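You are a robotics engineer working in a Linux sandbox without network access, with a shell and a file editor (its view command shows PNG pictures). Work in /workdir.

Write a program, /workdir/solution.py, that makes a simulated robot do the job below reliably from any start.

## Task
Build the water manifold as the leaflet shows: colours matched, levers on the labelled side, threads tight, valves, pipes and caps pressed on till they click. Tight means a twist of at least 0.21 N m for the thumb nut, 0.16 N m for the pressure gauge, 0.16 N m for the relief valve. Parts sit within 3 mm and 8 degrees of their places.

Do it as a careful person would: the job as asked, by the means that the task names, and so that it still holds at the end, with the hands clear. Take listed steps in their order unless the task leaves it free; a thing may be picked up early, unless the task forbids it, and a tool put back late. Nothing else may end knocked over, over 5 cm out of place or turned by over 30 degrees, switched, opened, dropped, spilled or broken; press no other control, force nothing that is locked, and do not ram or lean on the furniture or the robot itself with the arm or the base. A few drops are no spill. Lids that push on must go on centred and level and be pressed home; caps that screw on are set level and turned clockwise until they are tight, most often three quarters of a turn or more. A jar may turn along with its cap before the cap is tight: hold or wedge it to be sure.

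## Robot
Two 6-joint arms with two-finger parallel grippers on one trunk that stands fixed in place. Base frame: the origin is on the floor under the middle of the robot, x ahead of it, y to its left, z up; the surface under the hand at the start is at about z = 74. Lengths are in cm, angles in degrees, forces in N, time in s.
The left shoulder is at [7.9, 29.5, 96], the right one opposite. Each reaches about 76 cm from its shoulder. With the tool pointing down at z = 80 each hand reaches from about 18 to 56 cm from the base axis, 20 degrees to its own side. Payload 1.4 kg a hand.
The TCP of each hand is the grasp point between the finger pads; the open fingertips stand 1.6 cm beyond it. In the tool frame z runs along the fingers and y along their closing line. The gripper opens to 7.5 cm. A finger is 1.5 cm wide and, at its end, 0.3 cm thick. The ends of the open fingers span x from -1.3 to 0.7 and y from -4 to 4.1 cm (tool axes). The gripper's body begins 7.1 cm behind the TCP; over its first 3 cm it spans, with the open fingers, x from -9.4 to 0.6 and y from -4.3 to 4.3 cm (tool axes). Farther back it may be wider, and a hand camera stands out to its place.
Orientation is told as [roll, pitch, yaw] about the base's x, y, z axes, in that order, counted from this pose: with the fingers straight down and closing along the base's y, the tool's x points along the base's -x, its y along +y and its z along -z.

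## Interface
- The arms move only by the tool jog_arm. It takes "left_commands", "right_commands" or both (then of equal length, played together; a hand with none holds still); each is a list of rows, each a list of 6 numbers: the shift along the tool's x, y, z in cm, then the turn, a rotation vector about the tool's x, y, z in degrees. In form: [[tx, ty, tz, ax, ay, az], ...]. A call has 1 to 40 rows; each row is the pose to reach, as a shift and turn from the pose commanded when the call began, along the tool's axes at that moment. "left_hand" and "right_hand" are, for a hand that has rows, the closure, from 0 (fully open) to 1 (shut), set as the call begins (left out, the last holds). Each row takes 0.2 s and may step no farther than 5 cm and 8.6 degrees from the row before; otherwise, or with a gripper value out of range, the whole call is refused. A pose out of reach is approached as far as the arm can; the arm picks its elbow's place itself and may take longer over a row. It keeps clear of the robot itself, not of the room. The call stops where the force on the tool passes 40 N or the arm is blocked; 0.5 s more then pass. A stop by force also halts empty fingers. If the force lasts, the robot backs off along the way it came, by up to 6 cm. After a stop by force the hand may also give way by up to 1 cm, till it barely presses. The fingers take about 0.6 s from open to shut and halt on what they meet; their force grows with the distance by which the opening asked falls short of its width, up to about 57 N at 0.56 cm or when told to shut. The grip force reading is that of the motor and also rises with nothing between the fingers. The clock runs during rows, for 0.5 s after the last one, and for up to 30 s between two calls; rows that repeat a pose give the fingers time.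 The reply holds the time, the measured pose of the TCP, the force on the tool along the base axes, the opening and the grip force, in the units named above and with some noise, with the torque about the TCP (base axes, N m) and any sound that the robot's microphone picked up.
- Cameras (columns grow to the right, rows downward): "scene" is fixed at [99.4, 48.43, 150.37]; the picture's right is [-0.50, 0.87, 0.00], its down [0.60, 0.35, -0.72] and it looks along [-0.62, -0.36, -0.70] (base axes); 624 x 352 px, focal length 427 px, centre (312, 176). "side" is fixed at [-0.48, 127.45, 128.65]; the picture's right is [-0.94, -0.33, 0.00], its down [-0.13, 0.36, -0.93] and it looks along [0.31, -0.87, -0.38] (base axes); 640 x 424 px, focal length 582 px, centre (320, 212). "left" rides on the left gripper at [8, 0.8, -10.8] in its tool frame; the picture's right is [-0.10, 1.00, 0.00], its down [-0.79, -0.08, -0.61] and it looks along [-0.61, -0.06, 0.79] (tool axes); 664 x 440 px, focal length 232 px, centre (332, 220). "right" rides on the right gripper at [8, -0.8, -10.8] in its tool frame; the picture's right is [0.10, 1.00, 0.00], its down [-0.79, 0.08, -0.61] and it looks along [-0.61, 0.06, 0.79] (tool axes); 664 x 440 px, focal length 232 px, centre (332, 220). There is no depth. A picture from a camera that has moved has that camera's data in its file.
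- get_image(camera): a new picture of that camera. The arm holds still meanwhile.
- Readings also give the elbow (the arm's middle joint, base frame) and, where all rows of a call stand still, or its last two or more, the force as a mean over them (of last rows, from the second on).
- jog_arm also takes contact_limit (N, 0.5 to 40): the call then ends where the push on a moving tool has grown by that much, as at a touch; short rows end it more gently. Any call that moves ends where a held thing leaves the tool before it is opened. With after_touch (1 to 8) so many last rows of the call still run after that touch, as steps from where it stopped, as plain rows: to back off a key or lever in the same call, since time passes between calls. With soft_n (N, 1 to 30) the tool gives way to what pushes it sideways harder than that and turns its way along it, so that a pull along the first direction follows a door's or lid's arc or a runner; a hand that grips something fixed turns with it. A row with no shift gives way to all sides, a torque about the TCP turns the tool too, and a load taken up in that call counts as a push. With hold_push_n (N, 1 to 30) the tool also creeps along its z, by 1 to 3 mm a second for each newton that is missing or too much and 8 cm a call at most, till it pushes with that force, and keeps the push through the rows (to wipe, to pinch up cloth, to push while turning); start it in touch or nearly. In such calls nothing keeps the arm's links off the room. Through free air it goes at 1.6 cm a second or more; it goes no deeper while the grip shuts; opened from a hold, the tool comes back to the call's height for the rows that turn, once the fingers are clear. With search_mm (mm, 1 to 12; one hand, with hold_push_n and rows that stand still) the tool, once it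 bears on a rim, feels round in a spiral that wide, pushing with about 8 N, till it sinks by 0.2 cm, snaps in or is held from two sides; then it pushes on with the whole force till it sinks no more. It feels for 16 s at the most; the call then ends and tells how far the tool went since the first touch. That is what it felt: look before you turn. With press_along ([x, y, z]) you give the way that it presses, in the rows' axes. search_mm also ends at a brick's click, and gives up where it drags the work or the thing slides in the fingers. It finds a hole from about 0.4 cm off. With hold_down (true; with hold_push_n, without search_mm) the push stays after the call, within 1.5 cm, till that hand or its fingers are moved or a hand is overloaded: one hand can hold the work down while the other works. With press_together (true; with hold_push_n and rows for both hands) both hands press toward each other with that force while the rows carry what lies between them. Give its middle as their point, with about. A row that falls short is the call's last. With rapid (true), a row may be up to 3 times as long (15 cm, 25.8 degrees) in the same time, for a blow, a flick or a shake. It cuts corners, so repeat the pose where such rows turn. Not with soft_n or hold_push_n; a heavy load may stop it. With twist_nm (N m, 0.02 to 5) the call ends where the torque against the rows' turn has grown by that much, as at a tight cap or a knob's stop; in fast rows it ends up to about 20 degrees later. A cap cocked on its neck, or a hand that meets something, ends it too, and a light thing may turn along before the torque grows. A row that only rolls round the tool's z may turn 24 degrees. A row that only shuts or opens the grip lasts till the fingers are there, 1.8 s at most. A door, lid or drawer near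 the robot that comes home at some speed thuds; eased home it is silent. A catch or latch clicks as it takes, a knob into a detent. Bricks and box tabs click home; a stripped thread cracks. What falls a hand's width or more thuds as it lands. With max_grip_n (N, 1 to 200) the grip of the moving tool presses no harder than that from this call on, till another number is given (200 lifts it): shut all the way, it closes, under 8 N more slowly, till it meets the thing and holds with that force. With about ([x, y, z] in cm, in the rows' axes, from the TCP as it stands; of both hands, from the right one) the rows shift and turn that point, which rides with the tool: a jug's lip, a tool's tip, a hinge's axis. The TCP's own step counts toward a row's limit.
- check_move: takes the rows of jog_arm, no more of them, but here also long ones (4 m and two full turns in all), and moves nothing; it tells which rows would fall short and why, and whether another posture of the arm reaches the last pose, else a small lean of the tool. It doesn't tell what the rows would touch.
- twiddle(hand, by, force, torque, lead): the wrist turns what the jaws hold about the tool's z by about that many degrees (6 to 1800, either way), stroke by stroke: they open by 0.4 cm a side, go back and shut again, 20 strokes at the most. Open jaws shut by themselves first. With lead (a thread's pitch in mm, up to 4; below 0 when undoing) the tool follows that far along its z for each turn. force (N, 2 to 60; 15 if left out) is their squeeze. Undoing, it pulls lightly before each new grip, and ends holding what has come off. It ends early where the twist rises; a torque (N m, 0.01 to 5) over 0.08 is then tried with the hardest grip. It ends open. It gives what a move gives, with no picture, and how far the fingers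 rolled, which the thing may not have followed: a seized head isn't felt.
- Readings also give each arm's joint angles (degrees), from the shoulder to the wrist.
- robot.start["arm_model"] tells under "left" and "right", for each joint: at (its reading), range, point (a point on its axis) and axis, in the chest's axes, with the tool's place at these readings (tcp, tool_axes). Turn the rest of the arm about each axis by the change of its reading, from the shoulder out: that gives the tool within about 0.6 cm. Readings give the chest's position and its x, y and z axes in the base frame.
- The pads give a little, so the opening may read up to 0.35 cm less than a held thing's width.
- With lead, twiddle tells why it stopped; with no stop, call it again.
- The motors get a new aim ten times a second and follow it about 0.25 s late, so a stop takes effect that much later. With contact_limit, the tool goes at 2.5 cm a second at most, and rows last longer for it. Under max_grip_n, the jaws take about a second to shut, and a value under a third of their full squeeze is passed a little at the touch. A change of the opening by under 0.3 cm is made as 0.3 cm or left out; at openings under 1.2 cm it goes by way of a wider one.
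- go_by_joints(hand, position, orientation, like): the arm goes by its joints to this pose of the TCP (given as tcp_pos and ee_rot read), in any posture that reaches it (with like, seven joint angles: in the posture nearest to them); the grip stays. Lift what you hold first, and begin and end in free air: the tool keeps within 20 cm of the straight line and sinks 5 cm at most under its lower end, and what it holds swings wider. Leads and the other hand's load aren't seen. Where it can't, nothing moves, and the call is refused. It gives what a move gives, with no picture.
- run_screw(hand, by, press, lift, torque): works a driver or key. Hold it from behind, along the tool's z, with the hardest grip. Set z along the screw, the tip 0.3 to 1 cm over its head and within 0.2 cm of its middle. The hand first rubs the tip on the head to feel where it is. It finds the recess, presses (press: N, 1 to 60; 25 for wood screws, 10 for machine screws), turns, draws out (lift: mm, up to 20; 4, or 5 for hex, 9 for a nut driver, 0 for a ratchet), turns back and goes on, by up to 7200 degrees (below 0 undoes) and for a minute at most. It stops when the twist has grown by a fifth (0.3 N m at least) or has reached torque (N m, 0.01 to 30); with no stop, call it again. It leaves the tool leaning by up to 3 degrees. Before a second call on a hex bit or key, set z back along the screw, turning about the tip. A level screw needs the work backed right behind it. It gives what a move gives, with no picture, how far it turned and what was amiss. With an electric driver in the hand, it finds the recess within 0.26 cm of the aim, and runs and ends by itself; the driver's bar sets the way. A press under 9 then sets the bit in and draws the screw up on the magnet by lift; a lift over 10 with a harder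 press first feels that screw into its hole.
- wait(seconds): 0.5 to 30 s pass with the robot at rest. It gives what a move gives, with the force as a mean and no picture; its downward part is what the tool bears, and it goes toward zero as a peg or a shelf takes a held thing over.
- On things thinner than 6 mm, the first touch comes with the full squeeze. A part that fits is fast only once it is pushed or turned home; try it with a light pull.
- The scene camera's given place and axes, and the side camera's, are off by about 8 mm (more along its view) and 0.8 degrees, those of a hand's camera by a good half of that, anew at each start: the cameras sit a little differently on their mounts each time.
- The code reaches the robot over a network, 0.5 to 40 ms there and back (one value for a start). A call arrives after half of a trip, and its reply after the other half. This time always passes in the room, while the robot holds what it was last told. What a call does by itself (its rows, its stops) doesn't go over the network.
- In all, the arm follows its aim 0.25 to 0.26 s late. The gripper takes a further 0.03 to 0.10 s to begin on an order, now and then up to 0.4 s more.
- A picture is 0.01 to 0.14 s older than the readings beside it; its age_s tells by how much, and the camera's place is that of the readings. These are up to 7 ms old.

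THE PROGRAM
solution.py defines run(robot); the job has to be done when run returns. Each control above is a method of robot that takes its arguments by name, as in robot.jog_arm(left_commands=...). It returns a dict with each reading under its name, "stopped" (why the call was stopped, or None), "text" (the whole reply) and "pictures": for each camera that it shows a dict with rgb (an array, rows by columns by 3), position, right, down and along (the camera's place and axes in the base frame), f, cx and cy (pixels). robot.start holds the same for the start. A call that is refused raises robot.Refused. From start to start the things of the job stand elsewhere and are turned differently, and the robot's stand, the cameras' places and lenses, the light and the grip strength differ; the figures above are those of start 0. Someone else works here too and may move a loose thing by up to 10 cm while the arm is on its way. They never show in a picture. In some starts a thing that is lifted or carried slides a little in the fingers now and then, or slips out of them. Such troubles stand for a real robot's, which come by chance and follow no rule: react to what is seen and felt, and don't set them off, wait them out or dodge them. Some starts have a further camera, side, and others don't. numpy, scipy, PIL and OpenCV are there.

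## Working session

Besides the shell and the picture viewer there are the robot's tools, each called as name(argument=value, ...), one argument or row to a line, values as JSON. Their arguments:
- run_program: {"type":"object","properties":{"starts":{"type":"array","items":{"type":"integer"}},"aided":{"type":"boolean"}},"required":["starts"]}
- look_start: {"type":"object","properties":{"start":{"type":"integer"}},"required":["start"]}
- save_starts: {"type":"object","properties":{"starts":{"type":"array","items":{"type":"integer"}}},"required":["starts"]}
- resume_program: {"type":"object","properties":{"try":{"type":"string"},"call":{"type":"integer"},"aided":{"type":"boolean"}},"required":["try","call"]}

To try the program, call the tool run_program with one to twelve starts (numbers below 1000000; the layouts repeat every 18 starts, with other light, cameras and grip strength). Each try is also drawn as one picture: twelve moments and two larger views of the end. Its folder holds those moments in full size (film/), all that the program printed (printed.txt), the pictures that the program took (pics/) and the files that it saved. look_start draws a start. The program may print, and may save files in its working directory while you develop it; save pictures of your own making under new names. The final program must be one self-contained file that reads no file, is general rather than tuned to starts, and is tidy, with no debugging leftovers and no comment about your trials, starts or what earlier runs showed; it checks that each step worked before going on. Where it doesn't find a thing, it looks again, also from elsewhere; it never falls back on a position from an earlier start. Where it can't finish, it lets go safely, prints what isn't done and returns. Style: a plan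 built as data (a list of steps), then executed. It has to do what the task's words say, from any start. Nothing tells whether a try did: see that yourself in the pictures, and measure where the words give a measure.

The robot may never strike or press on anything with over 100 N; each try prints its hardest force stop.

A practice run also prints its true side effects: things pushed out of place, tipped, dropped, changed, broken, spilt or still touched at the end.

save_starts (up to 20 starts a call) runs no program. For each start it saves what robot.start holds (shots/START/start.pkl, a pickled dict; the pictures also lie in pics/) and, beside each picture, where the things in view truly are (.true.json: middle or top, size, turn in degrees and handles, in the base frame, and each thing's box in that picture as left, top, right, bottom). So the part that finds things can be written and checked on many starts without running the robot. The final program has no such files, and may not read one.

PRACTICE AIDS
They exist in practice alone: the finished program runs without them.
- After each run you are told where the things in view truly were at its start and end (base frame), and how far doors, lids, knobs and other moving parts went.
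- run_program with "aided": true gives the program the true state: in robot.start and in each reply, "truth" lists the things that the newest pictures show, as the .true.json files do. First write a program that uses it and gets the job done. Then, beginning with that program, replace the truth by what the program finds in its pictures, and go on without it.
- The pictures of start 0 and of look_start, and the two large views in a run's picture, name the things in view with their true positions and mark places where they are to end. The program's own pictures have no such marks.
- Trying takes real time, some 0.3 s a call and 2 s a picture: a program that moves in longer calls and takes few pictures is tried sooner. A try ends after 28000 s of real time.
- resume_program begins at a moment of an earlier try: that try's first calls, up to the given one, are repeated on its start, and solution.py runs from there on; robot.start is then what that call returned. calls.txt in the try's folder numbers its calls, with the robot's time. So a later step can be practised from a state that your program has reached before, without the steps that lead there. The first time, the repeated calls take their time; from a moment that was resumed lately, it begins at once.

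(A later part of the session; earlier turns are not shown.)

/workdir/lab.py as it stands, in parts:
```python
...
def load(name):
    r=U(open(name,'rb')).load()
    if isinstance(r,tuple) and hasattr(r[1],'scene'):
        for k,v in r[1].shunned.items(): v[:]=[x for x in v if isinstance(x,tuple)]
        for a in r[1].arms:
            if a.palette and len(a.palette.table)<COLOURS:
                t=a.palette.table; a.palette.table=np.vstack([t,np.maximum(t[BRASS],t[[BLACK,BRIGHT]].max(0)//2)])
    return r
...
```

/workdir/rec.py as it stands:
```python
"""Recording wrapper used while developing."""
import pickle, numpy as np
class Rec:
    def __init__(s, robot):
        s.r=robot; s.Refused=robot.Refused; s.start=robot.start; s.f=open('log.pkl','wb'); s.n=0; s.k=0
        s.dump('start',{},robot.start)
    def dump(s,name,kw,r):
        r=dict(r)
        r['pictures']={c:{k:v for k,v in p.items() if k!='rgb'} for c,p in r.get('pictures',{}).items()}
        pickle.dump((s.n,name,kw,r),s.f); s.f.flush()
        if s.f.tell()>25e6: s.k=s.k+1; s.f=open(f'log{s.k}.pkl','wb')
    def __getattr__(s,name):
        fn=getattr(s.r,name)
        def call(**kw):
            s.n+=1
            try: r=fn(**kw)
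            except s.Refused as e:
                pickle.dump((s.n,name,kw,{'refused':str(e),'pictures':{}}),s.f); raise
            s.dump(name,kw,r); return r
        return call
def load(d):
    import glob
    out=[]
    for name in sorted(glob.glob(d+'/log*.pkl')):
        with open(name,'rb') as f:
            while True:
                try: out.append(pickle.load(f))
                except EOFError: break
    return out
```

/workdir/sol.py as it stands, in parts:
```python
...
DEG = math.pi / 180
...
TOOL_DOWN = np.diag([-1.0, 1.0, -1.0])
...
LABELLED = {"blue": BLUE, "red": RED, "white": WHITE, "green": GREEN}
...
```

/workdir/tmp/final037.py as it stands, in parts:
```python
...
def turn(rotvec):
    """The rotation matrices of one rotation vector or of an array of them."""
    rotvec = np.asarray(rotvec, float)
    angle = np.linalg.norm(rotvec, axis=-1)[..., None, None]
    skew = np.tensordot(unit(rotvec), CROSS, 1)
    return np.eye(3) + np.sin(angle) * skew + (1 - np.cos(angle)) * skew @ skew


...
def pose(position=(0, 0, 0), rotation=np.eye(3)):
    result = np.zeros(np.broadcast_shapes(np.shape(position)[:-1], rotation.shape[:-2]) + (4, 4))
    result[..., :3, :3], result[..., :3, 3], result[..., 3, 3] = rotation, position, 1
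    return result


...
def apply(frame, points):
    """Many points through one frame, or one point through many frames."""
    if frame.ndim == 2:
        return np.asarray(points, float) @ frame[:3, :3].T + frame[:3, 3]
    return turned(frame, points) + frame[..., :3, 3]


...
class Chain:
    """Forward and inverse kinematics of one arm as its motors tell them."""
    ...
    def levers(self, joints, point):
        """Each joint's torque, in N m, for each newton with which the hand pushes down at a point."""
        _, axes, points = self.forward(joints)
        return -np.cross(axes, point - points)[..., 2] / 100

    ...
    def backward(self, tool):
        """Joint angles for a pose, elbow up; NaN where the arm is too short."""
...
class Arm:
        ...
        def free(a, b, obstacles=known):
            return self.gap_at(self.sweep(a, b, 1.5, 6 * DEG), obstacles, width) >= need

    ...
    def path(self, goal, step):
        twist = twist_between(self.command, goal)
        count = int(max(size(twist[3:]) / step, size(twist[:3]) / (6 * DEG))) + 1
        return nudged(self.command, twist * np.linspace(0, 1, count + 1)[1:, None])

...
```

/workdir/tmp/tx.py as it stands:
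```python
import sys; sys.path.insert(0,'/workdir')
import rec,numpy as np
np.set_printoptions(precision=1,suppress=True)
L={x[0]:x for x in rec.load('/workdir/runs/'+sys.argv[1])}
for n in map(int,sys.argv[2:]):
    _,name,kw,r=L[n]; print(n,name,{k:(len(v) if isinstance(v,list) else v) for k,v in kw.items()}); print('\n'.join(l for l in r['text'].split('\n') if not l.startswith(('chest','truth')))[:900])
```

```bash
cd /workdir; cat > tmp/c159.py <<'E'
import sys,json,glob; sys.path.insert(0,'/workdir')
import numpy as np
np.set_printoptions(precision=2,suppress=True)
for run,lo,hi in (('037_start159',240,384),('038_start159',150,330)):
    print(run)
    for f in sorted(glob.glob(f'runs/{run}/pics/*_right.json'),key=lambda f:int(f.split('/')[-1].split('_')[0])):
        n=int(f.split('/')[-1].split('_')[0])
        if lo<=n<=hi: p=json.load(open(f)); print('  ',n,p['position'],p['along'],p['right'])
E
./py tmp/c159.py; ./py tmp/tx.py 038_start159 249 250 251 254 255 258 | cut -c1-420; sed -n 195,216p runs/037_start159/calls.txt | tr '\n' ';'
```

```text
037_start159
   241 [29.21, -4.05, 91.19] [0.3786, 0.5059, -0.775] [-0.7677, 0.6393, 0.0423]
   245 [29.27, -4.1, 88.95] [0.3884, 0.5048, -0.7709] [-0.7686, 0.639, 0.0313]
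   257 [29.2, -4.22, 90.56] [0.3831, 0.4909, -0.7824] [-0.7658, 0.6425, 0.0283]
   261 [38.57, -21.54, 94.2] [0.5143, 0.3848, -0.7664] [-0.5696, 0.8214, 0.0303]
   265 [38.5, -21.66, 92.7] [0.5149, 0.3856, -0.7657] [-0.5702, 0.821, 0.0301]
   288 [38.31, -21.78, 90.15] [0.5024, 0.3866, -0.7734] [-0.5722, 0.8192, 0.0378]
   291 [22.3, -3.91, 94.16] [0.543, 0.1187, -0.8312] [-0.211, 0.9775, 0.0017]
   294 [22.22, -3.91, 92.06] [0.5454, 0.1214, -0.8294] [-0.2105, 0.9775, 0.0047]
   309 [21.92, -4.32, 91.73] [0.5251, 0.0865, -0.8466] [-0.2188, 0.9751, -0.0362]
   312 [25.08, -2.36, 91.0] [0.5469, 0.0274, -0.8367] [-0.0956, 0.995, -0.0299]
   331 [22.5, -2.25, 91.01] [0.7449, 0.04, -0.666] [-0.0847, 0.9958, -0.0348]
   334 [22.32, -2.27, 89.4] [0.752, 0.0472, -0.6574] [-0.0837, 0.9962, -0.0243]
   340 [21.32, -3.14, 89.29] [0.7163, -0.002, -0.6978] [-0.0744, 0.9941, -0.0792]
   343 [34.67, -2.5, 93.67] [0.712, 0.0367, -0.7012] [-0.096, 0.9944, -0.0454]
   352 [34.79, -2.8, 93.1] [0.7091, 0.0417, -0.7039] [-0.1082, 0.9929, -0.0503]
   380 [34.07, -2.47, 93.59] [0.6986, 0.0614, -0.7129] [-0.1007, 0.9948, -0.013]
   383 [36.88, -1.72, 93.93] [0.7516, 0.0582, -0.6569] [-0.0933, 0.9954, -0.0186]
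038_start159
   239 [22.57, -3.77, 94.23] [0.5407, 0.1199, -0.8326] [-0.2116, 0.9774, 0.0033]
   243 [22.34, -3.84, 91.84] [0.5426, 0.1218, -0.8312] [-0.2116, 0.9774, 0.005]
   249 [22.01, -4.29, 91.4] [0.5221, 0.0811, -0.8491] [-0.214, 0.9761, -0.0384]
   252 [25.05, -2.13, 90.79] [0.5436, 0.0194, -0.8392] [-0.0853, 0.9958, -0.0323]
   274 [22.7, -2.23, 91.11] [0.7422, 0.041, -0.6689] [-0.085, 0.9958, -0.0332]
   278 [22.39, -2.32, 89.18] [0.7546, 0.0475, -0.6544] [-0.0849, 0.996, -0.0255]
   287 [21.6, -2.92, 89.23] [0.7168, -0.0049, -0.6973] [-0.0726, 0.994, -0.0816]
   291 [35.39, -2.2, 93.81] [0.7243, 0.0308, -0.6888] [-0.0804, 0.996, -0.0401]
   301 [35.6, -2.19, 94.08] [0.7433, 0.0385, -0.6678] [-0.0792, 0.9964, -0.0307]
   320 [34.63, -2.54, 92.64] [0.7724, 0.0452, -0.6334] [-0.0779, 0.9967, -0.0239]
249 jog_arm {'right_commands': 3, 'right_hand': 1.0}
time: 349.5
left_tcp_pos: [27.21, 42.26, 97.76]
left_ee_rot: [0.8, -0.5, 19.1]
left_ft_force: [1.3, 0.1, 0.1]
left_mean force: [1.11, 0.24, 0.33]
left_moment: [0.04, -0.02, -0.01]
left_width: 7.51
left_gripper_force: 0.1
left_joint angles: [-28.0, 2.9, 0.0, 102.1, 74.4, 90.7, -8.9]
left_elbow: [8.99, 31.6, 122.4]
right_tcp_pos: [32.43, -1.67, 78.43]
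right_ee_rot: [-0.7, -11.7, -0.9]
right_ft_force: [-0.8, -2.7, 1.8]
right_mean force: [-2.67, -3.42, 1.9]
right_moment: [0.38, -0.11, 0.06]
right_width: 5.94
right_gripper_force: 51.9
right_joint angles: [46.1, 36.7, 0.0, 101.4, 34.4, 99.0, 46.5]
right_elbow: [18.29, -17.19, 117.2]
right joints allow a turn about the tool's z of: [70.0, -170.0]
250 jog_arm {'right_commands': 5}
time: 351.1
left_tcp_pos: [27.21, 42.26, 97.76]
left_ee_rot: [0.8, -0.5, 19.1]
left_ft_force: [0.9, 0.6, 0.5]
left_moment: [0.03, 0.01, -0.02]
left_width: 7.51
left_gripper_force: 0.1
left_joint angles: [-28.0, 2.9, 0.0, 102.1, 74.4, 90.7, -8.9]
left_elbow: [8.99, 31.6, 122.4]
right_tcp_pos: [31.82, -2.22, 79.06]
right_ee_rot: [-2.2, -10.1, -0.9]
right_ft_force: [0.3, -0.3, -6.4]
right_moment: [0.16, -0.05, -0.03]
right_width: 5.94
right_gripper_force: 52.3
right_joint angles: [46.2, 36.1, 0.0, 100.8, 37.9, 98.9, 46.9]
right_elbow: [18.1, -17.29, 117.29]
right joints allow a turn about the tool's z of: [70.0, -170.0]
251 jog_arm {'right_commands': 1}
time: 352.0
left_tcp_pos: [27.21, 42.25, 97.76]
left_ee_rot: [0.8, -0.5, 19.1]
left_ft_force: [1.4, -0.7, 0.3]
left_moment: [0.03, 0.02, 0.02]
left_width: 7.51
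left_gripper_force: 0.0
left_joint angles: [-27.9, 2.9, 0.0, 102.1, 74.4, 90.7, -8.9]
left_elbow: [8.99, 31.6, 122.4]
right_tcp_pos: [31.08, -2.97, 79.7]
right_ee_rot: [-4.0, -8.3, -0.7]
right_ft_force: [-4.8, -4.4, -6.1]
right_moment: [0.06, 0.03, 0.02]
right_width: 5.94
right_gripper_force: 51.4
right_joint angles: [46.1, 35.4, 0.0, 100.4, 41.4, 98.8, 46.9]
right_elbow: [18.0, -17.5, 117.51]
right joints allow a turn about the tool's z of: [70.0, -170.0]
254 jog_arm {'right_commands': 2}
time: 354.5
left_tcp_pos: [27.2, 42.26, 97.76]
left_ee_rot: [0.8, -0.5, 19.1]
left_ft_force: [1.0, -0.4, -0.2]
left_moment: [0.02, -0.01, -0.02]
left_width: 7.51
left_gripper_force: 0.0
left_joint angles: [-28.0, 2.9, 0.0, 102.1, 74.4, 90.7, -8.9]
left_elbow: [8.99, 31.6, 122.4]
right_tcp_pos: [31.05, -3.03, 80.56]
right_ee_rot: [-4.0, -8.3, -0.7]
right_ft_force: [0.7, -0.7, -9.3]
right_moment: [0.03, 0.02, 0.06]
right_width: 5.94
right_gripper_force: 52.1
right_joint angles: [46.1, 34.4, 0.0, 99.8, 43.0, 98.7, 46.8]
right_elbow: [17.7, -17.81, 117.81]
right joints allow a turn about the tool's z of: [70.0, -170.0]
255 jog_arm {'right_commands': 15}
time: 358.3
left_tcp_pos: [27.2, 42.26, 97.76]
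left_ee_rot: [0.8, -0.5, 19.1]
left_ft_force: [1.9, 0.5, -0.5]
left_moment: [0.01, -0.01, 0.01]
left_width: 7.51
left_gripper_force: 0.1
left_joint angles: [-28.0, 2.9, 0.0, 102.1, 74.4, 90.7, -8.9]
left_elbow: [8.99, 31.6, 122.4]
right_tcp_pos: [45.09, -1.82, 84.48]
right_ee_rot: [-1.4, -9.0, -0.7]
right_ft_force: [8.8, 7.0, -3.4]
right_moment: [0.13, 0.04, -0.05]
right_width: 5.94
right_gripper_force: 52.1
right_joint angles: [35.0, 55.8, 0.0, 52.3, 65.4, 96.4, 35.5]
right_elbow: [25.52, -16.31, 110.78]
right joints allow a turn about the tool's z of: [80.0, -160.0]
258 jog_arm {'right_commands': 2}
time: 360.9
left_tcp_pos: [27.2, 42.26, 97.76]
left_ee_rot: [0.8, -0.5, 19.1]
left_ft_force: [2.0, 1.0, 0.2]
left_moment: [-0.02, 0.04, 0.01]
left_width: 7.51
left_gripper_force: 0.1
left_joint angles: [-28.0, 2.9, 0.0, 102.1, 74.4, 90.7, -8.9]
left_elbow: [8.99, 31.6, 122.4]
right_tcp_pos: [45.22, -1.51, 84.06]
right_ee_rot: [-0.3, -9.6, -0.8]
right_ft_force: [5.6, 5.6, -0.9]
right_moment: [-0.11, 0.02, -0.07]
right_width: 5.94
right_gripper_force: 51.8
right_joint angles: [35.0, 55.3, 0.0, 54.1, 62.9, 95.8, 35.5]
right_elbow: [25.41, -16.39, 110.99]
right joints allow a turn about the tool's z of: [80.0, -160.0]
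195 293.2 s jog_arm;196 293.9 s jog_arm;197 294.6 s jog_arm;198 295.4 s jog_arm;199 296.1 s jog_arm;200 296.9 s jog_arm;201 297.6 s jog_arm;202 298.6 s jog_arm;203 299.7 s jog_arm;204 301.3 s jog_arm;205 306.4 s jog_arm;206 312.5 s jog_arm;207 313.6 s wait;208 313.6 s get_image;209 315.2 s jog_arm;210 315.9 s jog_arm;211 316.9 s wait;212 317.0 s get_image;213 318.4 s jog_arm;214 319.2 s jog_arm;215 319.9 s jog_arm;216 320.6 s jog_arm;
```

```bash
cd /workdir; sed -n 1,70p src/40_arm.py; grep -n "^class Kind" -A62 src/25_parts.py; grep -n "^BAR\b" -B3 -A10 src/25_parts.py; cat rec.py | head -50
```

```text
# ---------------------------------------------------------------- arm geometry and calibration

class Chain:
    """Forward and inverse kinematics of one arm as its motors tell them."""

    JOINTS = [0, 1, 3, 4, 5, 6]
    STIFFNESS = np.array([80, 80, 80, 10, 10, 10])
    MASSES = np.array([[0, 0, 0, 0, 0, 0, 0], [0, 0.7, 0.7, 0, 0, 0, 0], [0, 0, 0.5, 0.5, 0, 0, 0],
                       [0, 0, 0, 0, 0.45, 0, 0], [0, 0, 0, 0, 0, 0.4, 0], [0, 0, 0, 0, 0, 0.35, 0.35]])
    SHARES = np.cumsum(MASSES[::-1], 0)[::-1]

    def __init__(self, model, chest):
        def of(key):
            return np.array(model[key], float)[self.JOINTS]
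        self.rest, self.limits = of("at") * DEG, of("range") * DEG
        self.points, self.axes = of("point") + chest, unit(of("axis"))
        self.tool = pose(np.array(model["tcp"]) + chest, turn(rotvec_of(np.array(model["tool_axes"]).T)))
        self.wrist = self.points[4] + self.axes[4] * (self.axes[4] @ (self.points[5] - self.points[4]))
        self.wrist_in_tool = apply(inverse(self.tool), self.wrist)

    def forward(self, joints):
        """The tool's pose, and each joint's axis and a point on it."""
        motions = swing(about(self.axes, joints - self.rest), self.points)
        for k in range(1, 6):
            motions[..., k, :, :] = motions[..., k - 1, :, :] @ motions[..., k, :, :]
        return motions[..., 5, :, :] @ self.tool, turned(motions, self.axes), apply(motions, self.points)

    def weight_torques(self, tool, axes, points):
        moments = self.SHARES @ np.concatenate([points, tool[..., None, :3, 3]], -2)
        levers = moments - self.SHARES.sum(1)[:, None] * points
        return 0.0981 * (axes[..., 1] * levers[..., 0] - axes[..., 0] * levers[..., 1])

    def levers(self, joints, point):
        """Each joint's torque, in N m, for each newton with which the hand pushes down at a point."""
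        _, axes, points = self.forward(joints)
        return -np.cross(axes, point - points)[..., 2] / 100

    def most_push(self, joints, point):
        """The push at a point beyond which the wrist gives way so far that the arm counts as blocked."""
        return 11 * DEG / abs(self.levers(joints, point) / self.STIFFNESS)[..., 3:].max(-1)

    def backward(self, tool):
        """Joint angles for a pose, elbow up; NaN where the arm is too short."""
        axes, points = self.axes, self.points
        pitch = axes[1]
        base = angle_about(axes[0], self.wrist - points[0], apply(tool, self.wrist_in_tool) - points[0])
        flat = swing(about(axes[0], -base), points[0]) @ tool
        change = flat[..., :3, :3] @ self.tool[:3, :3].T
        roll_axis = change @ axes[5]
        side_axis = np.cross(pitch, roll_axis) * np.sign(np.cross(pitch, axes[5]) @ axes[4])
        bend = angle_about(pitch, axes[4], side_axis)
        bent = about(pitch, bend)
        span = apply(flat, self.wrist_in_tool) + bent @ (points[3] - self.wrist) - points[1]
        upper, lower = points[2] - points[1], points[3] - points[2]
        cosine = (dot(span, span) - upper @ upper - lower @ lower) / (2 * size(upper) * size(lower))
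        elbow = np.arccos(np.where(abs(cosine) < 1, cosine, np.nan)) - angle_about(pitch, upper, lower)
        shoulder = angle_about(pitch, upper + about(pitch, elbow) @ lower, span)
        side = angle_about(bent @ axes[4], bent @ axes[5], roll_axis)
        roll = angle_about(roll_axis, bent @ axes[4], change @ axes[4])
        return wrap(self.rest + np.stack([base, shoulder, elbow, bend - shoulder - elbow, side, roll], -1))

    def margin(self, joints):
        """How far the joints stay from their limits, with 3 degrees for each cm of reach that is left."""
        upper, lower = self.points[2] - self.points[1], self.points[3] - self.points[2]
        span = upper + about(self.axes[1], joints[..., 2] - self.rest[2]) @ lower
        spare = (size(upper) + size(lower) - np.linalg.norm(span, axis=-1)) * 3 * DEG
        limits = np.minimum(joints - self.limits[:, 0], self.limits[:, 1] - joints).min(-1)
        return np.nan_to_num(np.minimum(limits, spare), nan=-1.0)


24:class Kind:
25-    """A sort of part. Its z axis points up once it is fitted, and its origin is the middle of its foot."""
26-    name: str
27-    solids: list
28-    grips: list = ()
29-    rests: list = ()
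30-    keyed: bool = False
31-
32-    def __post_init__(self):
33-        self.corners = np.vstack([solid.corners for solid in self.solids])
34-        self.height = self.corners[:, 2].max()
35-        self.middle, self.squat = Z * self.height / 2, self.height < 4.5
36-        self.reach = np.linalg.norm(self.corners - self.middle, axis=1).max()
37-        self.skin = np.vstack([solid.skin(max(0.6, self.reach / 20)) for solid in self.solids])
38-        self.rests = [self.resting(*angles) for angles in [(0, 0), *self.rests]]
39-        self.faces = {}
40-
41-    def resting(self, tilt, spin=0):
42-        """The pose in which the part, tilted by so many degrees, touches the floor with its middle over the origin."""
43-        rotation = about(Y, tilt * DEG) @ about(Z, spin * DEG)
44-        return pose(-turned(rotation, self.middle) * [1, 1, 0] - Z * (self.corners @ rotation[2]).min(), rotation)
45-
46-    def propped(self, frame):
47-        """Whether the part could keep this pose only by leaning on something."""
48-        ups = np.array([rest[2, :3] for rest in self.rests])
49-        apart = angle_between(ups, frame[2, :3]) if self.keyed else angle_between(ups, Z) - angle_between(frame[2, :3], Z)
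50-        return abs(apart).min() > 7 * DEG
51-
52-    def face(self, direction):
53-        """Points that stand for the part as seen along a direction, with their colours, and points just around it."""
54-        key = tuple(np.round(direction * 8).astype(int))
55-        if key not in self.faces:
56-            along = unit(np.array(key, float))
57-            axes = np.linalg.svd(along[None])[2][1:]
58-            cell = min(math.sqrt(ConvexHull(self.skin @ axes.T).volume / 90), 0.6)
59-            ticks = cell * np.arange(-int(self.reach / cell) - 2, int(self.reach / cell) + 3)
60-            points = self.middle + np.c_[tuple(combinations(ticks, ticks))] @ axes
61-            eye = self.middle - 300 * along
62-            depth, colour = cast([(self.solids, np.eye(4))], eye, unit(points - eye))
63-            hit = np.isfinite(depth)
64-            apart, (rows, columns) = ndimage.distance_transform_edt(~hit.reshape(len(ticks), -1), return_indices=True)
65-            ring, nearest = (apart.ravel() > 1) & (apart.ravel() <= 2), (rows * len(ticks) + columns).ravel()
66-            points = eye + unit(points - eye) * depth[nearest, None]
67-            inner, ring = hit & (colour != SHINY), np.flatnonzero(ring & (colour[nearest] != SHINY))[::2]
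68-            points[inner] -= 0.08 * unit((points[inner] - self.middle) @ axes.T @ axes)
69-            colours = np.r_[np.where(colour == BRASS, POLISHED, colour)[inner], colour[nearest[ring]]]
70-            self.faces[key] = np.vstack([points[inner], points[ring]]), colours, inner.sum(), inner.sum() * cell ** 2
71-        return self.faces[key]
72-
73-
74-PLATE_LENGTH, PLATE_WIDTH, PLATE_TOP, STUD_TOP, STUD_SPAN = 33.5, 8.86, 0.8, 5.5, 15.21
75-TAB, BAR_TOP, PORT_TOP, STUB_TOP, STUB_SPAN = 0.42, 2.8, 4.3, 4.0, 11.28
76-PORTS = np.array([1.5, 0.5, -0.5, -1.5]) * 4.505
77-LABELLED = {"blue": BLUE, "red": RED, "white": WHITE, "green": GREEN}
78-
79-PLATE = [box(GREY, (-PLATE_WIDTH / 2, PLATE_WIDTH / 2), (-PLATE_LENGTH / 2, PLATE_LENGTH / 2),
80-             (PLATE_TOP - 0.1, PLATE_TOP))]
81-STUDS = [lathe(SHINY, (0.78, PLATE_TOP), (0.78, STUD_TOP), sides=12, at=pose(Y * y)) for y in (STUD_SPAN, -STUD_SPAN)]
82-INLET = pose((0, 11.3, 1.3), about(Y, -90 * DEG))
83-
84-BAR = Kind("manifold bar", [
85-    box(SHINY, (-1.24, 1.24), (-12.85, 12.85), (0, BAR_TOP - 0.05)),
86-    box(BRIGHT, (-1.25, 1.25), (-12.86, 12.86), (BAR_TOP - 0.05, BAR_TOP)),
81-STUDS = [lathe(SHINY, (0.78, PLATE_TOP), (0.78, STUD_TOP), sides=12, at=pose(Y * y)) for y in (STUD_SPAN, -STUD_SPAN)]
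82-INLET = pose((0, 11.3, 1.3), about(Y, -90 * DEG))
83-
84:BAR = Kind("manifold bar", [
85-    box(SHINY, (-1.24, 1.24), (-12.85, 12.85), (0, BAR_TOP - 0.05)),
86-    box(BRIGHT, (-1.25, 1.25), (-12.86, 12.86), (BAR_TOP - 0.05, BAR_TOP)),
87-    box(SHINY, (-1.24, 1.24), (-16.59, 16.59), (0, TAB - 0.03)),
88-    *[box(BRIGHT, (-1.25, 1.25), (12.86 * k, 16.6 * k), (TAB - 0.03, TAB)) for k in (1, -1)],
89-    lathe(BRASS, (2.15, 1.25), (2.15, 2.1), sides=6, phase=30 * DEG, at=INLET),
90-    lathe(BRASS, (1.72, 2.1), (1.72, 3.68), (1.52, 3.78), at=INLET),
91-    *[lathe(BRASS, (1.08, BAR_TOP), (1.08, STUB_TOP - 0.08), (0.92, STUB_TOP), at=pose(Y * y))
92-      for y in (STUB_SPAN, -STUB_SPAN)],
93-    *[lathe(COPPER, (1.47, BAR_TOP), (1.47, PORT_TOP - 0.08), (1.31, PORT_TOP), at=pose(Y * y)) for y in PORTS]],
94-    [Grip(3.7, 5.97, 0.65, (0, 180), leans=(0, 30)), Grip(3.9, 5.97, 0.6, (0, 180), cost=0.5, leans=(20, 30))], keyed=True)
"""Recording wrapper used while developing."""
import pickle, numpy as np
class Rec:
    def __init__(s, robot):
        s.r=robot; s.Refused=robot.Refused; s.start=robot.start; s.f=open('log.pkl','wb'); s.n=0; s.k=0
        s.dump('start',{},robot.start)
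    def dump(s,name,kw,r):
        r=dict(r)
        r['pictures']={c:{k:v for k,v in p.items() if k!='rgb'} for c,p in r.get('pictures',{}).items()}
        pickle.dump((s.n,name,kw,r),s.f); s.f.flush()
        if s.f.tell()>25e6: s.k=s.k+1; s.f=open(f'log{s.k}.pkl','wb')
    def __getattr__(s,name):
        fn=getattr(s.r,name)
        def call(**kw):
            s.n+=1
            try: r=fn(**kw)
            except s.Refused as e:
                pickle.dump((s.n,name,kw,{'refused':str(e),'pictures':{}}),s.f); raise
            s.dump(name,kw,r); return r
        return call
def load(d):
    import glob
    out=[]
    for name in sorted(glob.glob(d+'/log*.pkl')):
        with open(name,'rb') as f:
            while True:
                try: out.append(pickle.load(f))
                except EOFError: break
    return out
```

```bash
cd /workdir; cat > tmp/sag.py <<'E'
import sys,glob,re,collections; sys.path.insert(0,'/workdir')
from lab import *
D=collections.defaultdict(list)
for run in sorted(glob.glob('runs/036_*')+glob.glob('runs/038_*')):
    L=rec.load(run); st=L[0][3]
    ch={s:Chain(st['arm_model'][s],np.array(st['chest position'])) for s in ('left','right')}
    held={}; kind=None; free=set()
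    for l in open(run+'/dbg.txt'):
        m=re.match(r'\[(\d+)\]\s+(\w+)(.*)',l)
        if not m: continue
        if m[2]=='carry': kind=m[3].split('[')[0].strip()
        if m[2]=='held': held[int(m[1])]=kind
        if m[2]=='down': free.add(int(m[1]))
    def told(r,s): return pose(np.array(r[s+'_tcp_pos']),Rotation.from_euler('xyz',r[s+'_ee_rot'],degrees=True).as_matrix()@TOOL_DOWN)
    cmd={s:told(L[1][3],s) for s in ch}
    for n,name,kw,r in L[1:]:
        if 'refused' in r: continue
        if name=='jog_arm':
            s='left' if 'left_commands' in kw else 'right'; row=np.array(kw[s+'_commands'][-1])
            cmd[s]=told(r,s) if r['stopped'] or 'short by' in r['text'] else cmd[s]@pose(row[:3],turn(row[3:]*DEG))
        if name=='wait': last=r
        if name=='get_image' and kw['camera'] in ch:
            s=kw['camera']; k=held.get(n,'empty' if last[s+'_gripper_force']<5 else None)
            if k is None: continue
            k=k.split(' ',1)[1] if k.split()[0] in LABELLED else k
            t=told(last,s); j=ch[s].backward(t); d=ch[s].backward(cmd[s])-j
            if np.isfinite(d).all() and abs(d).max()<.3: D[k].append((d,ch[s].levers(j,apply(t,Z*1.5))/Chain.STIFFNESS,(cmd[s]-t)[:3,3]))
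for k,v in D.items():
    d,l,p=map(np.array,zip(*v))
    print(f'{k:16s}',len(v),'mean cmd-told',p.mean(0),'sd',p.std(0),'N per joint',[round(-(d[:,i]@l[:,i])/(l[:,i]@l[:,i]),1) for i in (1,2,3,4)],'mean d',d.mean(0)/DEG,'sd',d.std(0)/DEG)
pickle.dump(dict(D),open('tmp/sag.pkl','wb'))
d,l,p=map(np.array,zip(*D['manifold bar']))
for a,b,c in list(zip(d,l,p))[:30]: print(a/DEG,-5*b/DEG,c)
E
./py tmp/sag.py
```

```text
empty            1816 mean cmd-told [-0.02  0.04  0.03] sd [0.26 0.17 0.29] N per joint [np.float64(0.2), np.float64(-0.3), np.float64(0.3), np.float64(0.4)] mean d [ 0.03 -0.05  0.05 -0.08 -0.06  0.05] sd [0.27 0.65 0.92 0.62 0.37 0.65]
spacer sleeve    88 mean cmd-told [ 0.04  0.02 -0.08] sd [0.13 0.1  0.27] N per joint [np.float64(-0.7), np.float64(0.6), np.float64(0.2), np.float64(0.1)] mean d [-0.    0.13 -0.13  0.02 -0.05 -0.06] sd [0.12 0.37 0.42 0.39 0.16 0.19]
manifold bar     50 mean cmd-told [0.35 0.1  1.55] sd [0.3  0.47 0.41] N per joint [np.float64(5.9), np.float64(5.4), np.float64(5.4), np.float64(4.9)] mean d [-0.02 -1.67 -0.86  0.66 -0.47 -0.07] sd [0.15 0.47 0.5  0.84 0.48 0.17]
thumb nut        103 mean cmd-told [0.03 0.01 0.15] sd [0.25 0.19 0.28] N per joint [np.float64(0.7), np.float64(-0.4), np.float64(0.8), np.float64(0.9)] mean d [ 0.06 -0.19  0.01  0.   -0.2  -0.1 ] sd [0.24 0.44 0.72 0.57 0.27 0.44]
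pressure gauge   38 mean cmd-told [0.24 0.1  0.33] sd [0.4  0.2  0.24] N per joint [np.float64(0.1), np.float64(3.1), np.float64(0.8), np.float64(0.0)] mean d [-0.08 -0.16 -0.61  0.2  -0.07  0.07] sd [0.38 1.13 1.72 0.89 0.27 0.99]
relief valve     82 mean cmd-told [-0.05  0.07  0.22] sd [0.27 0.22 0.37] N per joint [np.float64(1.7), np.float64(-1.9), np.float64(0.9), np.float64(0.8)] mean d [ 0.05 -0.48  0.34 -0.2   0.13  0.49] sd [0.35 0.73 0.91 0.9  0.43 0.63]
lever valve      267 mean cmd-told [0.18 0.05 0.37] sd [0.29 0.23 0.35] N per joint [np.float64(1.4), np.float64(1.0), np.float64(0.4), np.float64(1.3)] mean d [ 0.03 -0.38 -0.12 -0.04 -0.07 -0.27] sd [0.25 0.66 1.14 0.87 0.49 0.7 ]
pipe             225 mean cmd-told [0.04 0.09 0.17] sd [0.22 0.19 0.42] N per joint [np.float64(0.8), np.float64(0.1), np.float64(0.1), np.float64(0.7)] mean d [ 0.03 -0.22  0.   -0.13 -0.12  0.18] sd [0.22 0.85 1.   0.69 0.37 0.64]
test cap         160 mean cmd-told [0.08 0.12 0.24] sd [0.28 0.17 0.44] N per joint [np.float64(0.8), np.float64(1.1), np.float64(-0.3), np.float64(0.4)] mean d [ 0.02 -0.26 -0.16  0.02 -0.12  0.2 ] sd [0.24 0.94 1.15 0.73 0.38 0.59]
[-0.1  -1.51 -0.68  1.24 -0.9   0.03] [ 0.   -0.91 -0.56  1.13 -0.98 -0.02] [0.07 0.4  1.  ]
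[-0.01 -0.86 -0.73  1.05 -1.1  -0.16] [ 0.   -1.28 -0.7   1.23 -0.83  0.01] [-0.08  0.31  0.92]
[ 0.05 -1.8  -0.78  1.24 -1.18 -0.09] [ 0.   -1.28 -0.7   1.26 -0.89  0.02] [-0.02  0.43  1.55]
[ 0.09 -1.92 -0.93  0.28  0.13 -0.19] [-0.   -1.33 -0.77  0.01 -0.   -0.04] [ 0.75 -0.66  1.61]
[-0.19 -1.99 -0.05 -0.3   0.15 -0.17] [-0.   -1.75 -0.94 -0.28 -0.01 -0.01] [ 0.56 -0.07  1.73]
[ 0.19 -2.32 -1.07 -0.64  0.07  0.1 ] [-0.   -1.78 -0.96 -0.49  0.03  0.  ] [ 0.86 -0.69  2.56]
[-0.12 -1.23 -1.12  1.81 -0.48 -0.16] [-0.   -0.98 -0.6   0.99 -0.61 -0.04] [ 0.19 -0.26  1.05]
[-0.32 -0.89 -0.91  1.21 -0.86 -0.49] [-0.   -1.38 -0.75  0.96 -0.41 -0.03] [ 0.11 -0.05  1.03]
[-0.36 -1.9  -0.79  1.25 -0.77 -0.29] [-0.   -1.38 -0.75  0.98 -0.49 -0.01] [ 0.23 -0.07  1.67]
[ 0.03 -1.76 -0.83  1.37 -0.55 -0.01] [ 0.   -1.2  -0.63  1.08 -0.97  0.02] [0.17 0.43 1.42]
[-0.01 -1.08 -0.75  0.87 -1.01  0.01] [ 0.   -1.39 -0.72  0.79 -0.97  0.05] [0.1  0.47 1.1 ]
[ 0.05 -1.64 -1.49  0.95  0.26 -0.12] [ 0.   -1.37 -0.81 -0.38 -0.14  0.03] [0.74 0.68 1.68]
[ 0.2  -1.55 -0.65 -0.39  0.08  0.25] [ 0.   -1.66 -0.94 -0.43 -0.18  0.04] [0.53 0.58 1.57]
[ 0.06 -2.7  -0.29 -1.02  0.13 -0.09] [ 0.   -1.69 -0.97 -0.63 -0.19  0.06] [0.8  0.6  2.42]
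[-0.1  -1.55 -1.47  1.02 -0.01 -0.23] [-0.   -1.19 -0.71  0.11 -0.16 -0.03] [ 0.76 -0.62  1.44]
[ 0.13 -1.6  -0.47 -0.64 -0.12  0.08] [-0.   -1.59 -0.9  -0.1  -0.1  -0.01] [ 0.6  -0.55  1.47]
[ 0.17 -2.03 -1.33 -0.4   0.16  0.11] [-0.   -1.63 -0.94 -0.38 -0.11  0.02] [ 0.94 -0.71  2.25]
[ 0.01 -1.76 -0.76  1.45 -0.56  0.02] [ 0.   -1.18 -0.56  1.77 -0.84 -0.07] [0.13 0.37 1.42]
[-0.08 -1.22 -0.98  1.45 -1.17  0.14] [ 0.   -1.29 -0.62  1.52 -0.95 -0.05] [0.07 0.45 1.28]
[ 0.07 -1.97 -0.63  0.17  0.08 -0.25] [ 0.   -1.28 -0.73  0.27 -0.07 -0.06] [0.6  0.64 1.47]
[-0.11 -1.5  -0.1  -0.85 -0.47 -0.41] [ 0.   -1.65 -0.87  0.24 -0.09 -0.05] [0.53 0.4  1.25]
[-0.02 -2.78 -0.14 -1.06  0.02 -0.02] [ 0.   -1.67 -0.9   0.01 -0.12 -0.02] [0.83 0.55 2.35]
[ 0.05 -1.69 -1.05  0.96 -0.47  0.02] [ 0.   -1.14 -0.67  0.65 -0.65 -0.06] [0.27 0.7  1.35]
[-0.   -1.21 -1.3   1.2  -0.94 -0.23] [ 0.   -1.53 -0.82  0.6  -0.44 -0.02] [0.1  0.41 1.5 ]
[ 0.04 -1.86 -0.92  0.71 -0.73  0.14] [ 0.   -1.54 -0.82  0.58 -0.52 -0.  ] [0.21 0.49 1.82]
[-0.03 -1.69 -1.17  1.31 -0.47 -0.05] [-0.   -1.19 -0.63  1.15 -0.63 -0.1 ] [ 0.3  -0.59  1.47]
[-0.21 -1.15 -1.09  0.98 -0.57 -0.38] [-0.   -1.56 -0.78  1.   -0.55 -0.05] [ 0.22 -0.15  1.37]
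[-0.17 -2.13 -1.    0.89 -0.71  0.01] [-0.   -1.57 -0.79  0.91 -0.6  -0.03] [ 0.3  -0.33  2.11]
[ 0.19 -1.35 -1.18  1.28 -0.65  0.17] [-0.   -1.17 -0.64  1.02 -0.81 -0.07] [ 0.2  -0.63  1.26]
[-0.15 -0.95 -0.85  1.22 -0.84 -0.32] [-0.   -1.33 -0.68  1.   -0.66 -0.04] [ 0.13 -0.26  1.01]
```

```bash
cd /workdir; for f in runs/03[0-6]_*/dbg.txt; do grep -B3 "limit at 40" $f | grep -v TROUBLE | cut -c1-200 | sed "s|^|${f:5:12} |"; done | tail -60
```

```text
034_start122 [2279]   track red pipe 0.9 0.69 162 [-0.07  0.    0.   -0.05  0.02  0.11]
034_start122 [2279]   track red pipe 0.9 0.69 163 [-0.07  0.    0.   -0.04  0.02  0.1 ]
034_start122 [2281]   down [-0.24 -0.1   0.11  0.04  0.06 -0.01] open 4.86 F[ 4. -1. -1.]
034_start122 [2282]    !! left stopped in row 1 (left hand): the force on the tool passed its limit at 40 N (the readings are from after the stop); the commanded pose is now the measured one  [ 0.  -1.1  0.4]
```

```bash
cd /workdir; cat src/35_detect.py | sed -n 1,260p
```

```text
# ---------------------------------------------------------------- finding parts

SPINS = pose(rotation=about(Z, -15 * DEG * np.arange(24)))


def lattice(step, count):
    """Level shifts on a square grid, the shortest first."""
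    shifts = np.c_[tuple(combinations(*[step * np.arange(-count, count + 1)] * 2, [0]))]
    return shifts[np.argsort(dot(shifts, shifts))]


def likeness(shot, kind, frame, mask, shifts=np.zeros((1, 3))):
    """How much a picture looks like a part at a pose, for each of some shifts of it.

    Gives the agreement (1 at best), the share of the part that is in view, and its area in square cm.
    """
    centre = apply(frame, kind.middle) + shifts.mean(0)
    points, colours, count, area = kind.face(unit(centre - shot.origin) @ frame[:3, :3])
    local = ((apply(frame, points) - shot.origin) @ shot.camera[:3, :3]).astype(np.float32)
    local = local + (shifts @ shot.camera[:3, :3]).astype(np.float32)[:, None]
    columns, rows = shot.cells(shot.centre + shot.focal * local[..., :2] / np.maximum(local[..., 2:], 0.5))
    shown = mask[rows, columns]
    odds = shot.palette.table[colours, shot.shades[rows, columns]] * shown / np.float32(255)
    seen, spill = shown[:, :count].sum(1) / max(count, 1), odds[:, count:].sum(1) / (shown[:, count:].sum(1) + 1)
    return 2 * odds[:, :count].sum(1) / max(count, 1) - seen * (1 + spill * (0.6 + spill)), seen, area


def best_shots(shots, point, count=3):
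    """The few pictures that show a place best."""
    near = point + np.array([[0, 0, 0], [2, 0, 0], [-2, 0, 0], [0, 2, 0], [0, -2, 0], [0, 0, 2]])
    seen = [shot for shot in shots if shot.shows(near).sum() >= 4]
    return sorted(seen, key=lambda shot: size(point - shot.origin) ** 2 / max(shot.origin[2] - point[2], 1)
                  + 5 * (~shot.shows(near)).sum())[:count]


def postures(kind, tumbled):
    """The ways in which a part may rest, each with its middle over the origin.

    Unless they have tumbled, squat parts stand and no part is upside down.
    """
    count = 90 if kind is BAR else 16
    for rest in [rest for rest in kind.rests if tumbled or rest[2, 2] > (0.99 if kind.squat else -0.5)]:
        level = abs(rest[2, 2]) > 0.99
        for yaw in np.arange(1 if level and not kind.keyed else count) * 2 * math.pi / count:
            yield pose(rotation=about(Z, yaw)) @ rest


def polish(shot, kind, frame, mask):
    """Slides and turns a part on its floor till the picture fits best."""
    level = abs(frame[2, 2]) > 0.99 and not kind.keyed
    for step in (0.25, 0.12):
        shifts = lattice(step, 2)
        turns = [0] if level else step / kind.reach * np.array([0, -1, 1, -2, 2])
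        frames = [swing(about(Z, yaw), apply(frame, kind.middle)) @ frame for yaw in turns]
        scores = np.array([likeness(shot, kind, each, mask, shifts)[0] for each in frames])
        best, shift = np.unravel_index(scores.argmax(), scores.shape)
        frame = shifted(frames[best], shifts[shift])
    return frame


def turn_lever(shot, kind, frame, mask):
    """Turns a valve about its axis till its lever is where the picture shows it. Other parts stay as they are."""
    if kind not in VALVES.values():
        return frame
    turns = np.arange(-60, 61, 5) * DEG
    frames = frame @ pose(rotation=about(Z, turns))
    return frames[np.argmax([likeness(shot, kind, each, mask)[0][0] for each in frames] - 0.15 * abs(turns))]


class Sighting:
    """A part as it may be seen in some pictures. Each picture's pose is a little off, so each has its own frame."""

    def __init__(self, kind, frame, shot, shots, masks):
        self.kind, self.frames = kind, {shot: polish(shot, kind, frame, masks[shot])}
        frame, shifts = self.frames[shot], lattice(0.25, 4)
        for other in best_shots(shots, apply(frame, kind.middle)):
            if other is not shot:
                scores = likeness(other, kind, frame, masks[other], shifts)[0] - 0.15 * dot(shifts, shifts)
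                self.frames[other] = shifted(frame, shifts[scores.argmax()])
        self.part, self.edges = Part(kind, frame), None
        self.weigh(masks)

    def weigh(self, masks):
        agreement, seen, area = np.array([np.hstack(likeness(shot, self.kind, frame, masks[shot]))
                                          for shot, frame in self.frames.items()]).T
        self.share = agreement.sum() / max(seen.sum(), 0.8, 0.5 * len(seen))
        self.worth = max(self.share, 0) * area.mean() * (1 if self.edges is None else 0.2 + 0.8 * self.edges)
        self.worth *= 0.75 if self.kind.propped(self.part.frame) else 1 if self.part.frame[2, 2] > 0.9 else 0.9
        if self.kind.squat:
            centres = np.array([apply(frame, self.kind.middle)[:2] for frame in self.frames.values()])
            distance = np.mean([size(shot.origin - self.part.centre) for shot in self.frames])
            self.worth /= 1 + centres.var(0).sum() / (0.025 * distance) ** 2

    def trace(self, masks, others):
        """Fits the part to its edges in each picture and notes how many of them are where they should be."""
        fits = {shot: refine([shot], self.kind.solids, frame, rest_spread(self.kind, frame, up=0.2), others, (3, 1.5))
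                for shot, frame in self.frames.items()}
        self.edges = sum(fit.hits for fit in fits.values()) / (1 + sum(fit.total for fit in fits.values()))
        self.frames = {shot: fit.frame for shot, fit in fits.items()}
        self.part.frame = self.frames[best_shots(self.frames, self.part.centre)[0] if len(fits) > 1 else next(iter(fits))]
        self.weigh(masks)


def proposals(shots, kind, places, masks, tumbled):
    """Likely sightings of a part with its middle over some of these places."""
    found, frames = [], list(postures(kind, tumbled))
    tiles = np.unique(np.floor(places[:, :2] / 6), axis=0, return_inverse=True)[1].ravel()
    for tile in np.unique(tiles):
        shifts = places[tiles == tile]
        for shot in best_shots(shots, shifts.mean(0) + Z, 2):
            scores = np.array([likeness(shot, kind, frame, masks[shot], shifts)[0] for frame in frames])
            for _ in range(4):
                best, shift = np.unravel_index(scores.argmax(), scores.shape)
                if scores[best, shift] < 0.1:
                    break
                found.append(Sighting(kind, shifted(frames[best], shifts[shift]), shot, shots, masks))
                alike = np.array([frame[:3, 2] @ frames[best][:3, 2] > 0.5 and (frame[:3, 0] @ frames[best][:3, 0] > 0.3
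                                                                               or not kind.keyed) for frame in frames])
                scores[np.ix_(alike, np.linalg.norm(shifts - shifts[shift], axis=1) < 1.8)] = -1
    return found


def propped_proposals(shots, kind, places, masks, others):
    """Likely sightings of a part that leans on something, in pictures taken from all round some places."""
    found, shifts = [], np.vstack([places, places + 0.6 * Z])
    frames = [pose(rotation=about(Z, yaw * DEG)) @ kind.resting(tilt, spin) for tilt in range(15, 180, 15)
              for spin in range(0, 360, 30 if kind.keyed else 360) for yaw in range(0, 360, 20)]
    scores = np.array([sum(likeness(shot, kind, frame, masks[shot], shifts)[0] for shot in shots) for frame in frames])
    for best in np.argsort(-scores.max(1))[:12]:
        frame = shifted(frames[best], shifts[scores[best].argmax()])
        spread = carried(spreads(10, 10, 0.3, 0.3), apply(frame, kind.middle), frame[:3, 3])
        fit = refine(shots, kind.solids, frame, spread, others, (8, 5, 3))
        found.append(Sighting(kind, fit.frame, shots[1], shots, masks))
    return found


def hints(shots, masks, colour, places):
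    """Which places of a level grid have this colour somewhere above them."""
    best = 0
    for height in (1.0, 2.2, 3.6):
        points = places + Z * height
        shown = np.array([shot.shows(points, masks[shot]) & (np.linalg.norm(points - shot.origin, axis=-1) < 45)
                          for shot in shots])
        odds = np.array([shot.odds_at(colour, shot.project(points)) for shot in shots])
        best = np.maximum(best, (odds * shown).sum(0) / np.maximum(shown.sum(0), 1))
    return best > 0.35


def overlap(first, second):
    """Whether two parts' solids run deep into each other."""
    if size(first.centre - second.centre) > first.kind.reach + second.kind.reach:
        return False
    for a, b in ((first, second), (second, first)):
        points = apply(inverse(b.frame) @ a.frame, np.vstack([a.kind.skin, a.kind.middle]))
        if min(solid.distance(points).min() for solid in b.kind.solids) < -0.55:
            return True
    return False


def find_parts(shots, scene, area, tumbled, propped=None):
    """Looks for the missing parts in the area that some places span. One kind may be sought in any pose at all."""
    cell, known, wanted = 0.45, scene.parts, scene.missing()
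    places = np.stack(np.meshgrid(*(np.arange(area[:, k].min() - 1, area[:, k].max() + 1, cell) for k in (0, 1)), [0],
                                  indexing="ij"), -1)[:, :, 0]
    places[..., 2] = scene.floor(places)
    others = [part.body for part in known] + scene.leaflet + [scene.beam]
    masks = {shot: shot.open * (1 - shot.cover(others)) for shot in shots}
    colours = {kind: {solid.colour for solid in kind.solids} - {SHINY} for kind in wanted}
    apart = {colour: cell * ndimage.distance_transform_edt(~hints(shots, masks, colour, places))
             for colour in set().union(*colours.values())}
    candidates = []
    for kind in wanted:
        distances = np.sort([apart[colour] for colour in colours[kind]], axis=0)
        near = (distances[0] < 0.5) & (distances[:2].max(0) < kind.reach - 0.3)
        if kind is BAR:
            near = (apart[BRIGHT] < 0.4) & (apart[COPPER] < 5)
        candidates += proposals(shots, kind, places[near], masks, tumbled)
        if kind is propped and near.any():
            candidates += propped_proposals(shots, kind, places[near], masks, others)
    found = []
    while candidates := [each for each in candidates if each.share > 0.25]:
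        best = max(candidates, key=lambda each: each.worth)
        part = best.part
        if sum(each.kind is part.kind for each in found) >= wanted[part.kind] or any(
                overlap(part, other) for other in [*known, *found]):
            candidates.remove(best)
            continue
        if best.edges is None:
            best.trace(masks, [each.body for each in [*known, *found]])
            continue
        candidates.remove(best)
        log('  found', part.kind.name, part.centre, part.frame[2, 2].round(2), round(best.share, 2), round(best.edges, 2))
        for shot in shots:
            masks[shot] = masks[shot] * (1 - shot.cover([(part.kind.solids, best.frames.get(shot, part.frame))]))
        for each in candidates:
            if size(each.part.centre - part.centre) < each.kind.reach + part.kind.reach + 4:
                each.weigh(masks)
        part.edges, part.unsure = best.edges, best.edges < 0.5 or tumbled and part.kind is not BAR
        found.append(part)
    return found


def clear_view(shot, scene, part):
    """The pixels of a picture in which nothing can stand before a part."""
    nearer = [other.body for other in scene.parts
              if size(other.centre - shot.origin) < size(part.centre - shot.origin) - 1]
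    return shot.open * (1 - shot.cover(nearer + [scene.beam] * int(shot.origin[0] < part.centre[0])))


def track(shots, scene, part, slack=1.2, edges=0.6):
    """Corrects a resting part's pose by close pictures. Gives whether it is there, or None if it is out of view.

    Where its colours do not show, as in the fingers' shade, this share of its edges has to.
    """
    kind, others = part.kind, [scene.beam, *scene.bodies(part)]
    mask, shifts = clear_view(shots[-1], scene, part), lattice(slack / 5, 5)
    agreement, seen, _ = likeness(shots[-1], kind, part.frame, mask, shifts)
    if seen[0] < 0.5:
        return None
    found = polish(shots[-1], kind, shifted(part.frame, shifts[(agreement - 0.1 * dot(shifts, shifts)).argmax()]), mask)
    good = []
    for frame in (part.frame, found):
        fit = refine(shots, kind.solids, frame, rest_spread(kind, frame, up=0.3), others, (5, 3, 2, 1.5))
        agreement, seen, _ = likeness(shots[-1], kind, fit.frame, mask)
        log('  track', kind.name, (agreement[0] / max(seen[0], 0.5)).round(2), round(fit.share, 2), fit.hits, tw(part.frame, fit.frame)) if size(part.centre - shots[-1].origin) < 23 and slack != 1.0 else 0
        if fit.share > (0.35 if agreement[0] > 0.2 * seen[0] else edges):
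            good.append((fit.share + 0.5 * agreement[0], fit.frame))
    if good:
        frame = max(good, key=lambda each: each[0])[1]
        part.frame = pose(frame[:3, 3], (part.frame if part.mounted else frame)[:3, :3])
    return bool(good)


def second_thought(shot, scene, part):
    """Gives a part another colour or turns it round if a close picture fits that better. Tells if it did."""
    kind, frame = part.kind, part.frame
    if kind.squat or kind.propped(frame):
        return False
    family = next((list(kinds.values()) for kinds in (VALVES, PIPES) if kind in kinds.values()), [kind])
    if abs(frame[2, 2]) < 0.5:
        frames = [frame, frame @ swing(about(X, math.pi), kind.middle) if kind.keyed
                  else swing(about(Z, math.pi), part.centre) @ frame]
    else:
        frames = frame @ SPINS if kind.keyed else [frame]
    mask = clear_view(shot, scene, part)
    rivals = [(other, each if kind.keyed else polish(shot, other, each, mask)) for other in family for each in frames]
    scores = np.array([likeness(shot, other, each, mask)[0][0] + likeness(shot, LEVERS.get(other, other), each, mask)[0][0]
                       for other, each in rivals]) / 2
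    log('  rivals', scores.reshape(len(family), -1).max(1), scores.reshape(len(family), -1)[family.index(kind)][:4]) if len(scores) > 1 else 0
    if scores.max() < max(scores[family.index(kind) * len(frames)] + 0.1, 0.3):
        return False
    part.kind, part.frame = rivals[scores.argmax()]
    return True


def cap_is_reversed(shots, cap):
    """Whether the end of a cap that should be shut shows the dark of its bore, or the open end does not."""
    ring, votes = turned(SPINS[:, :3, :3], X), []
    for shot, (height, outward) in itertools.product(shots, ((0, -1), (CAP.height, 1))):
        fit = refine([shot], CAP.solids, cap.frame, rest_spread(CAP, cap.frame), (), (6, 4, 2.5, 1.5))
```

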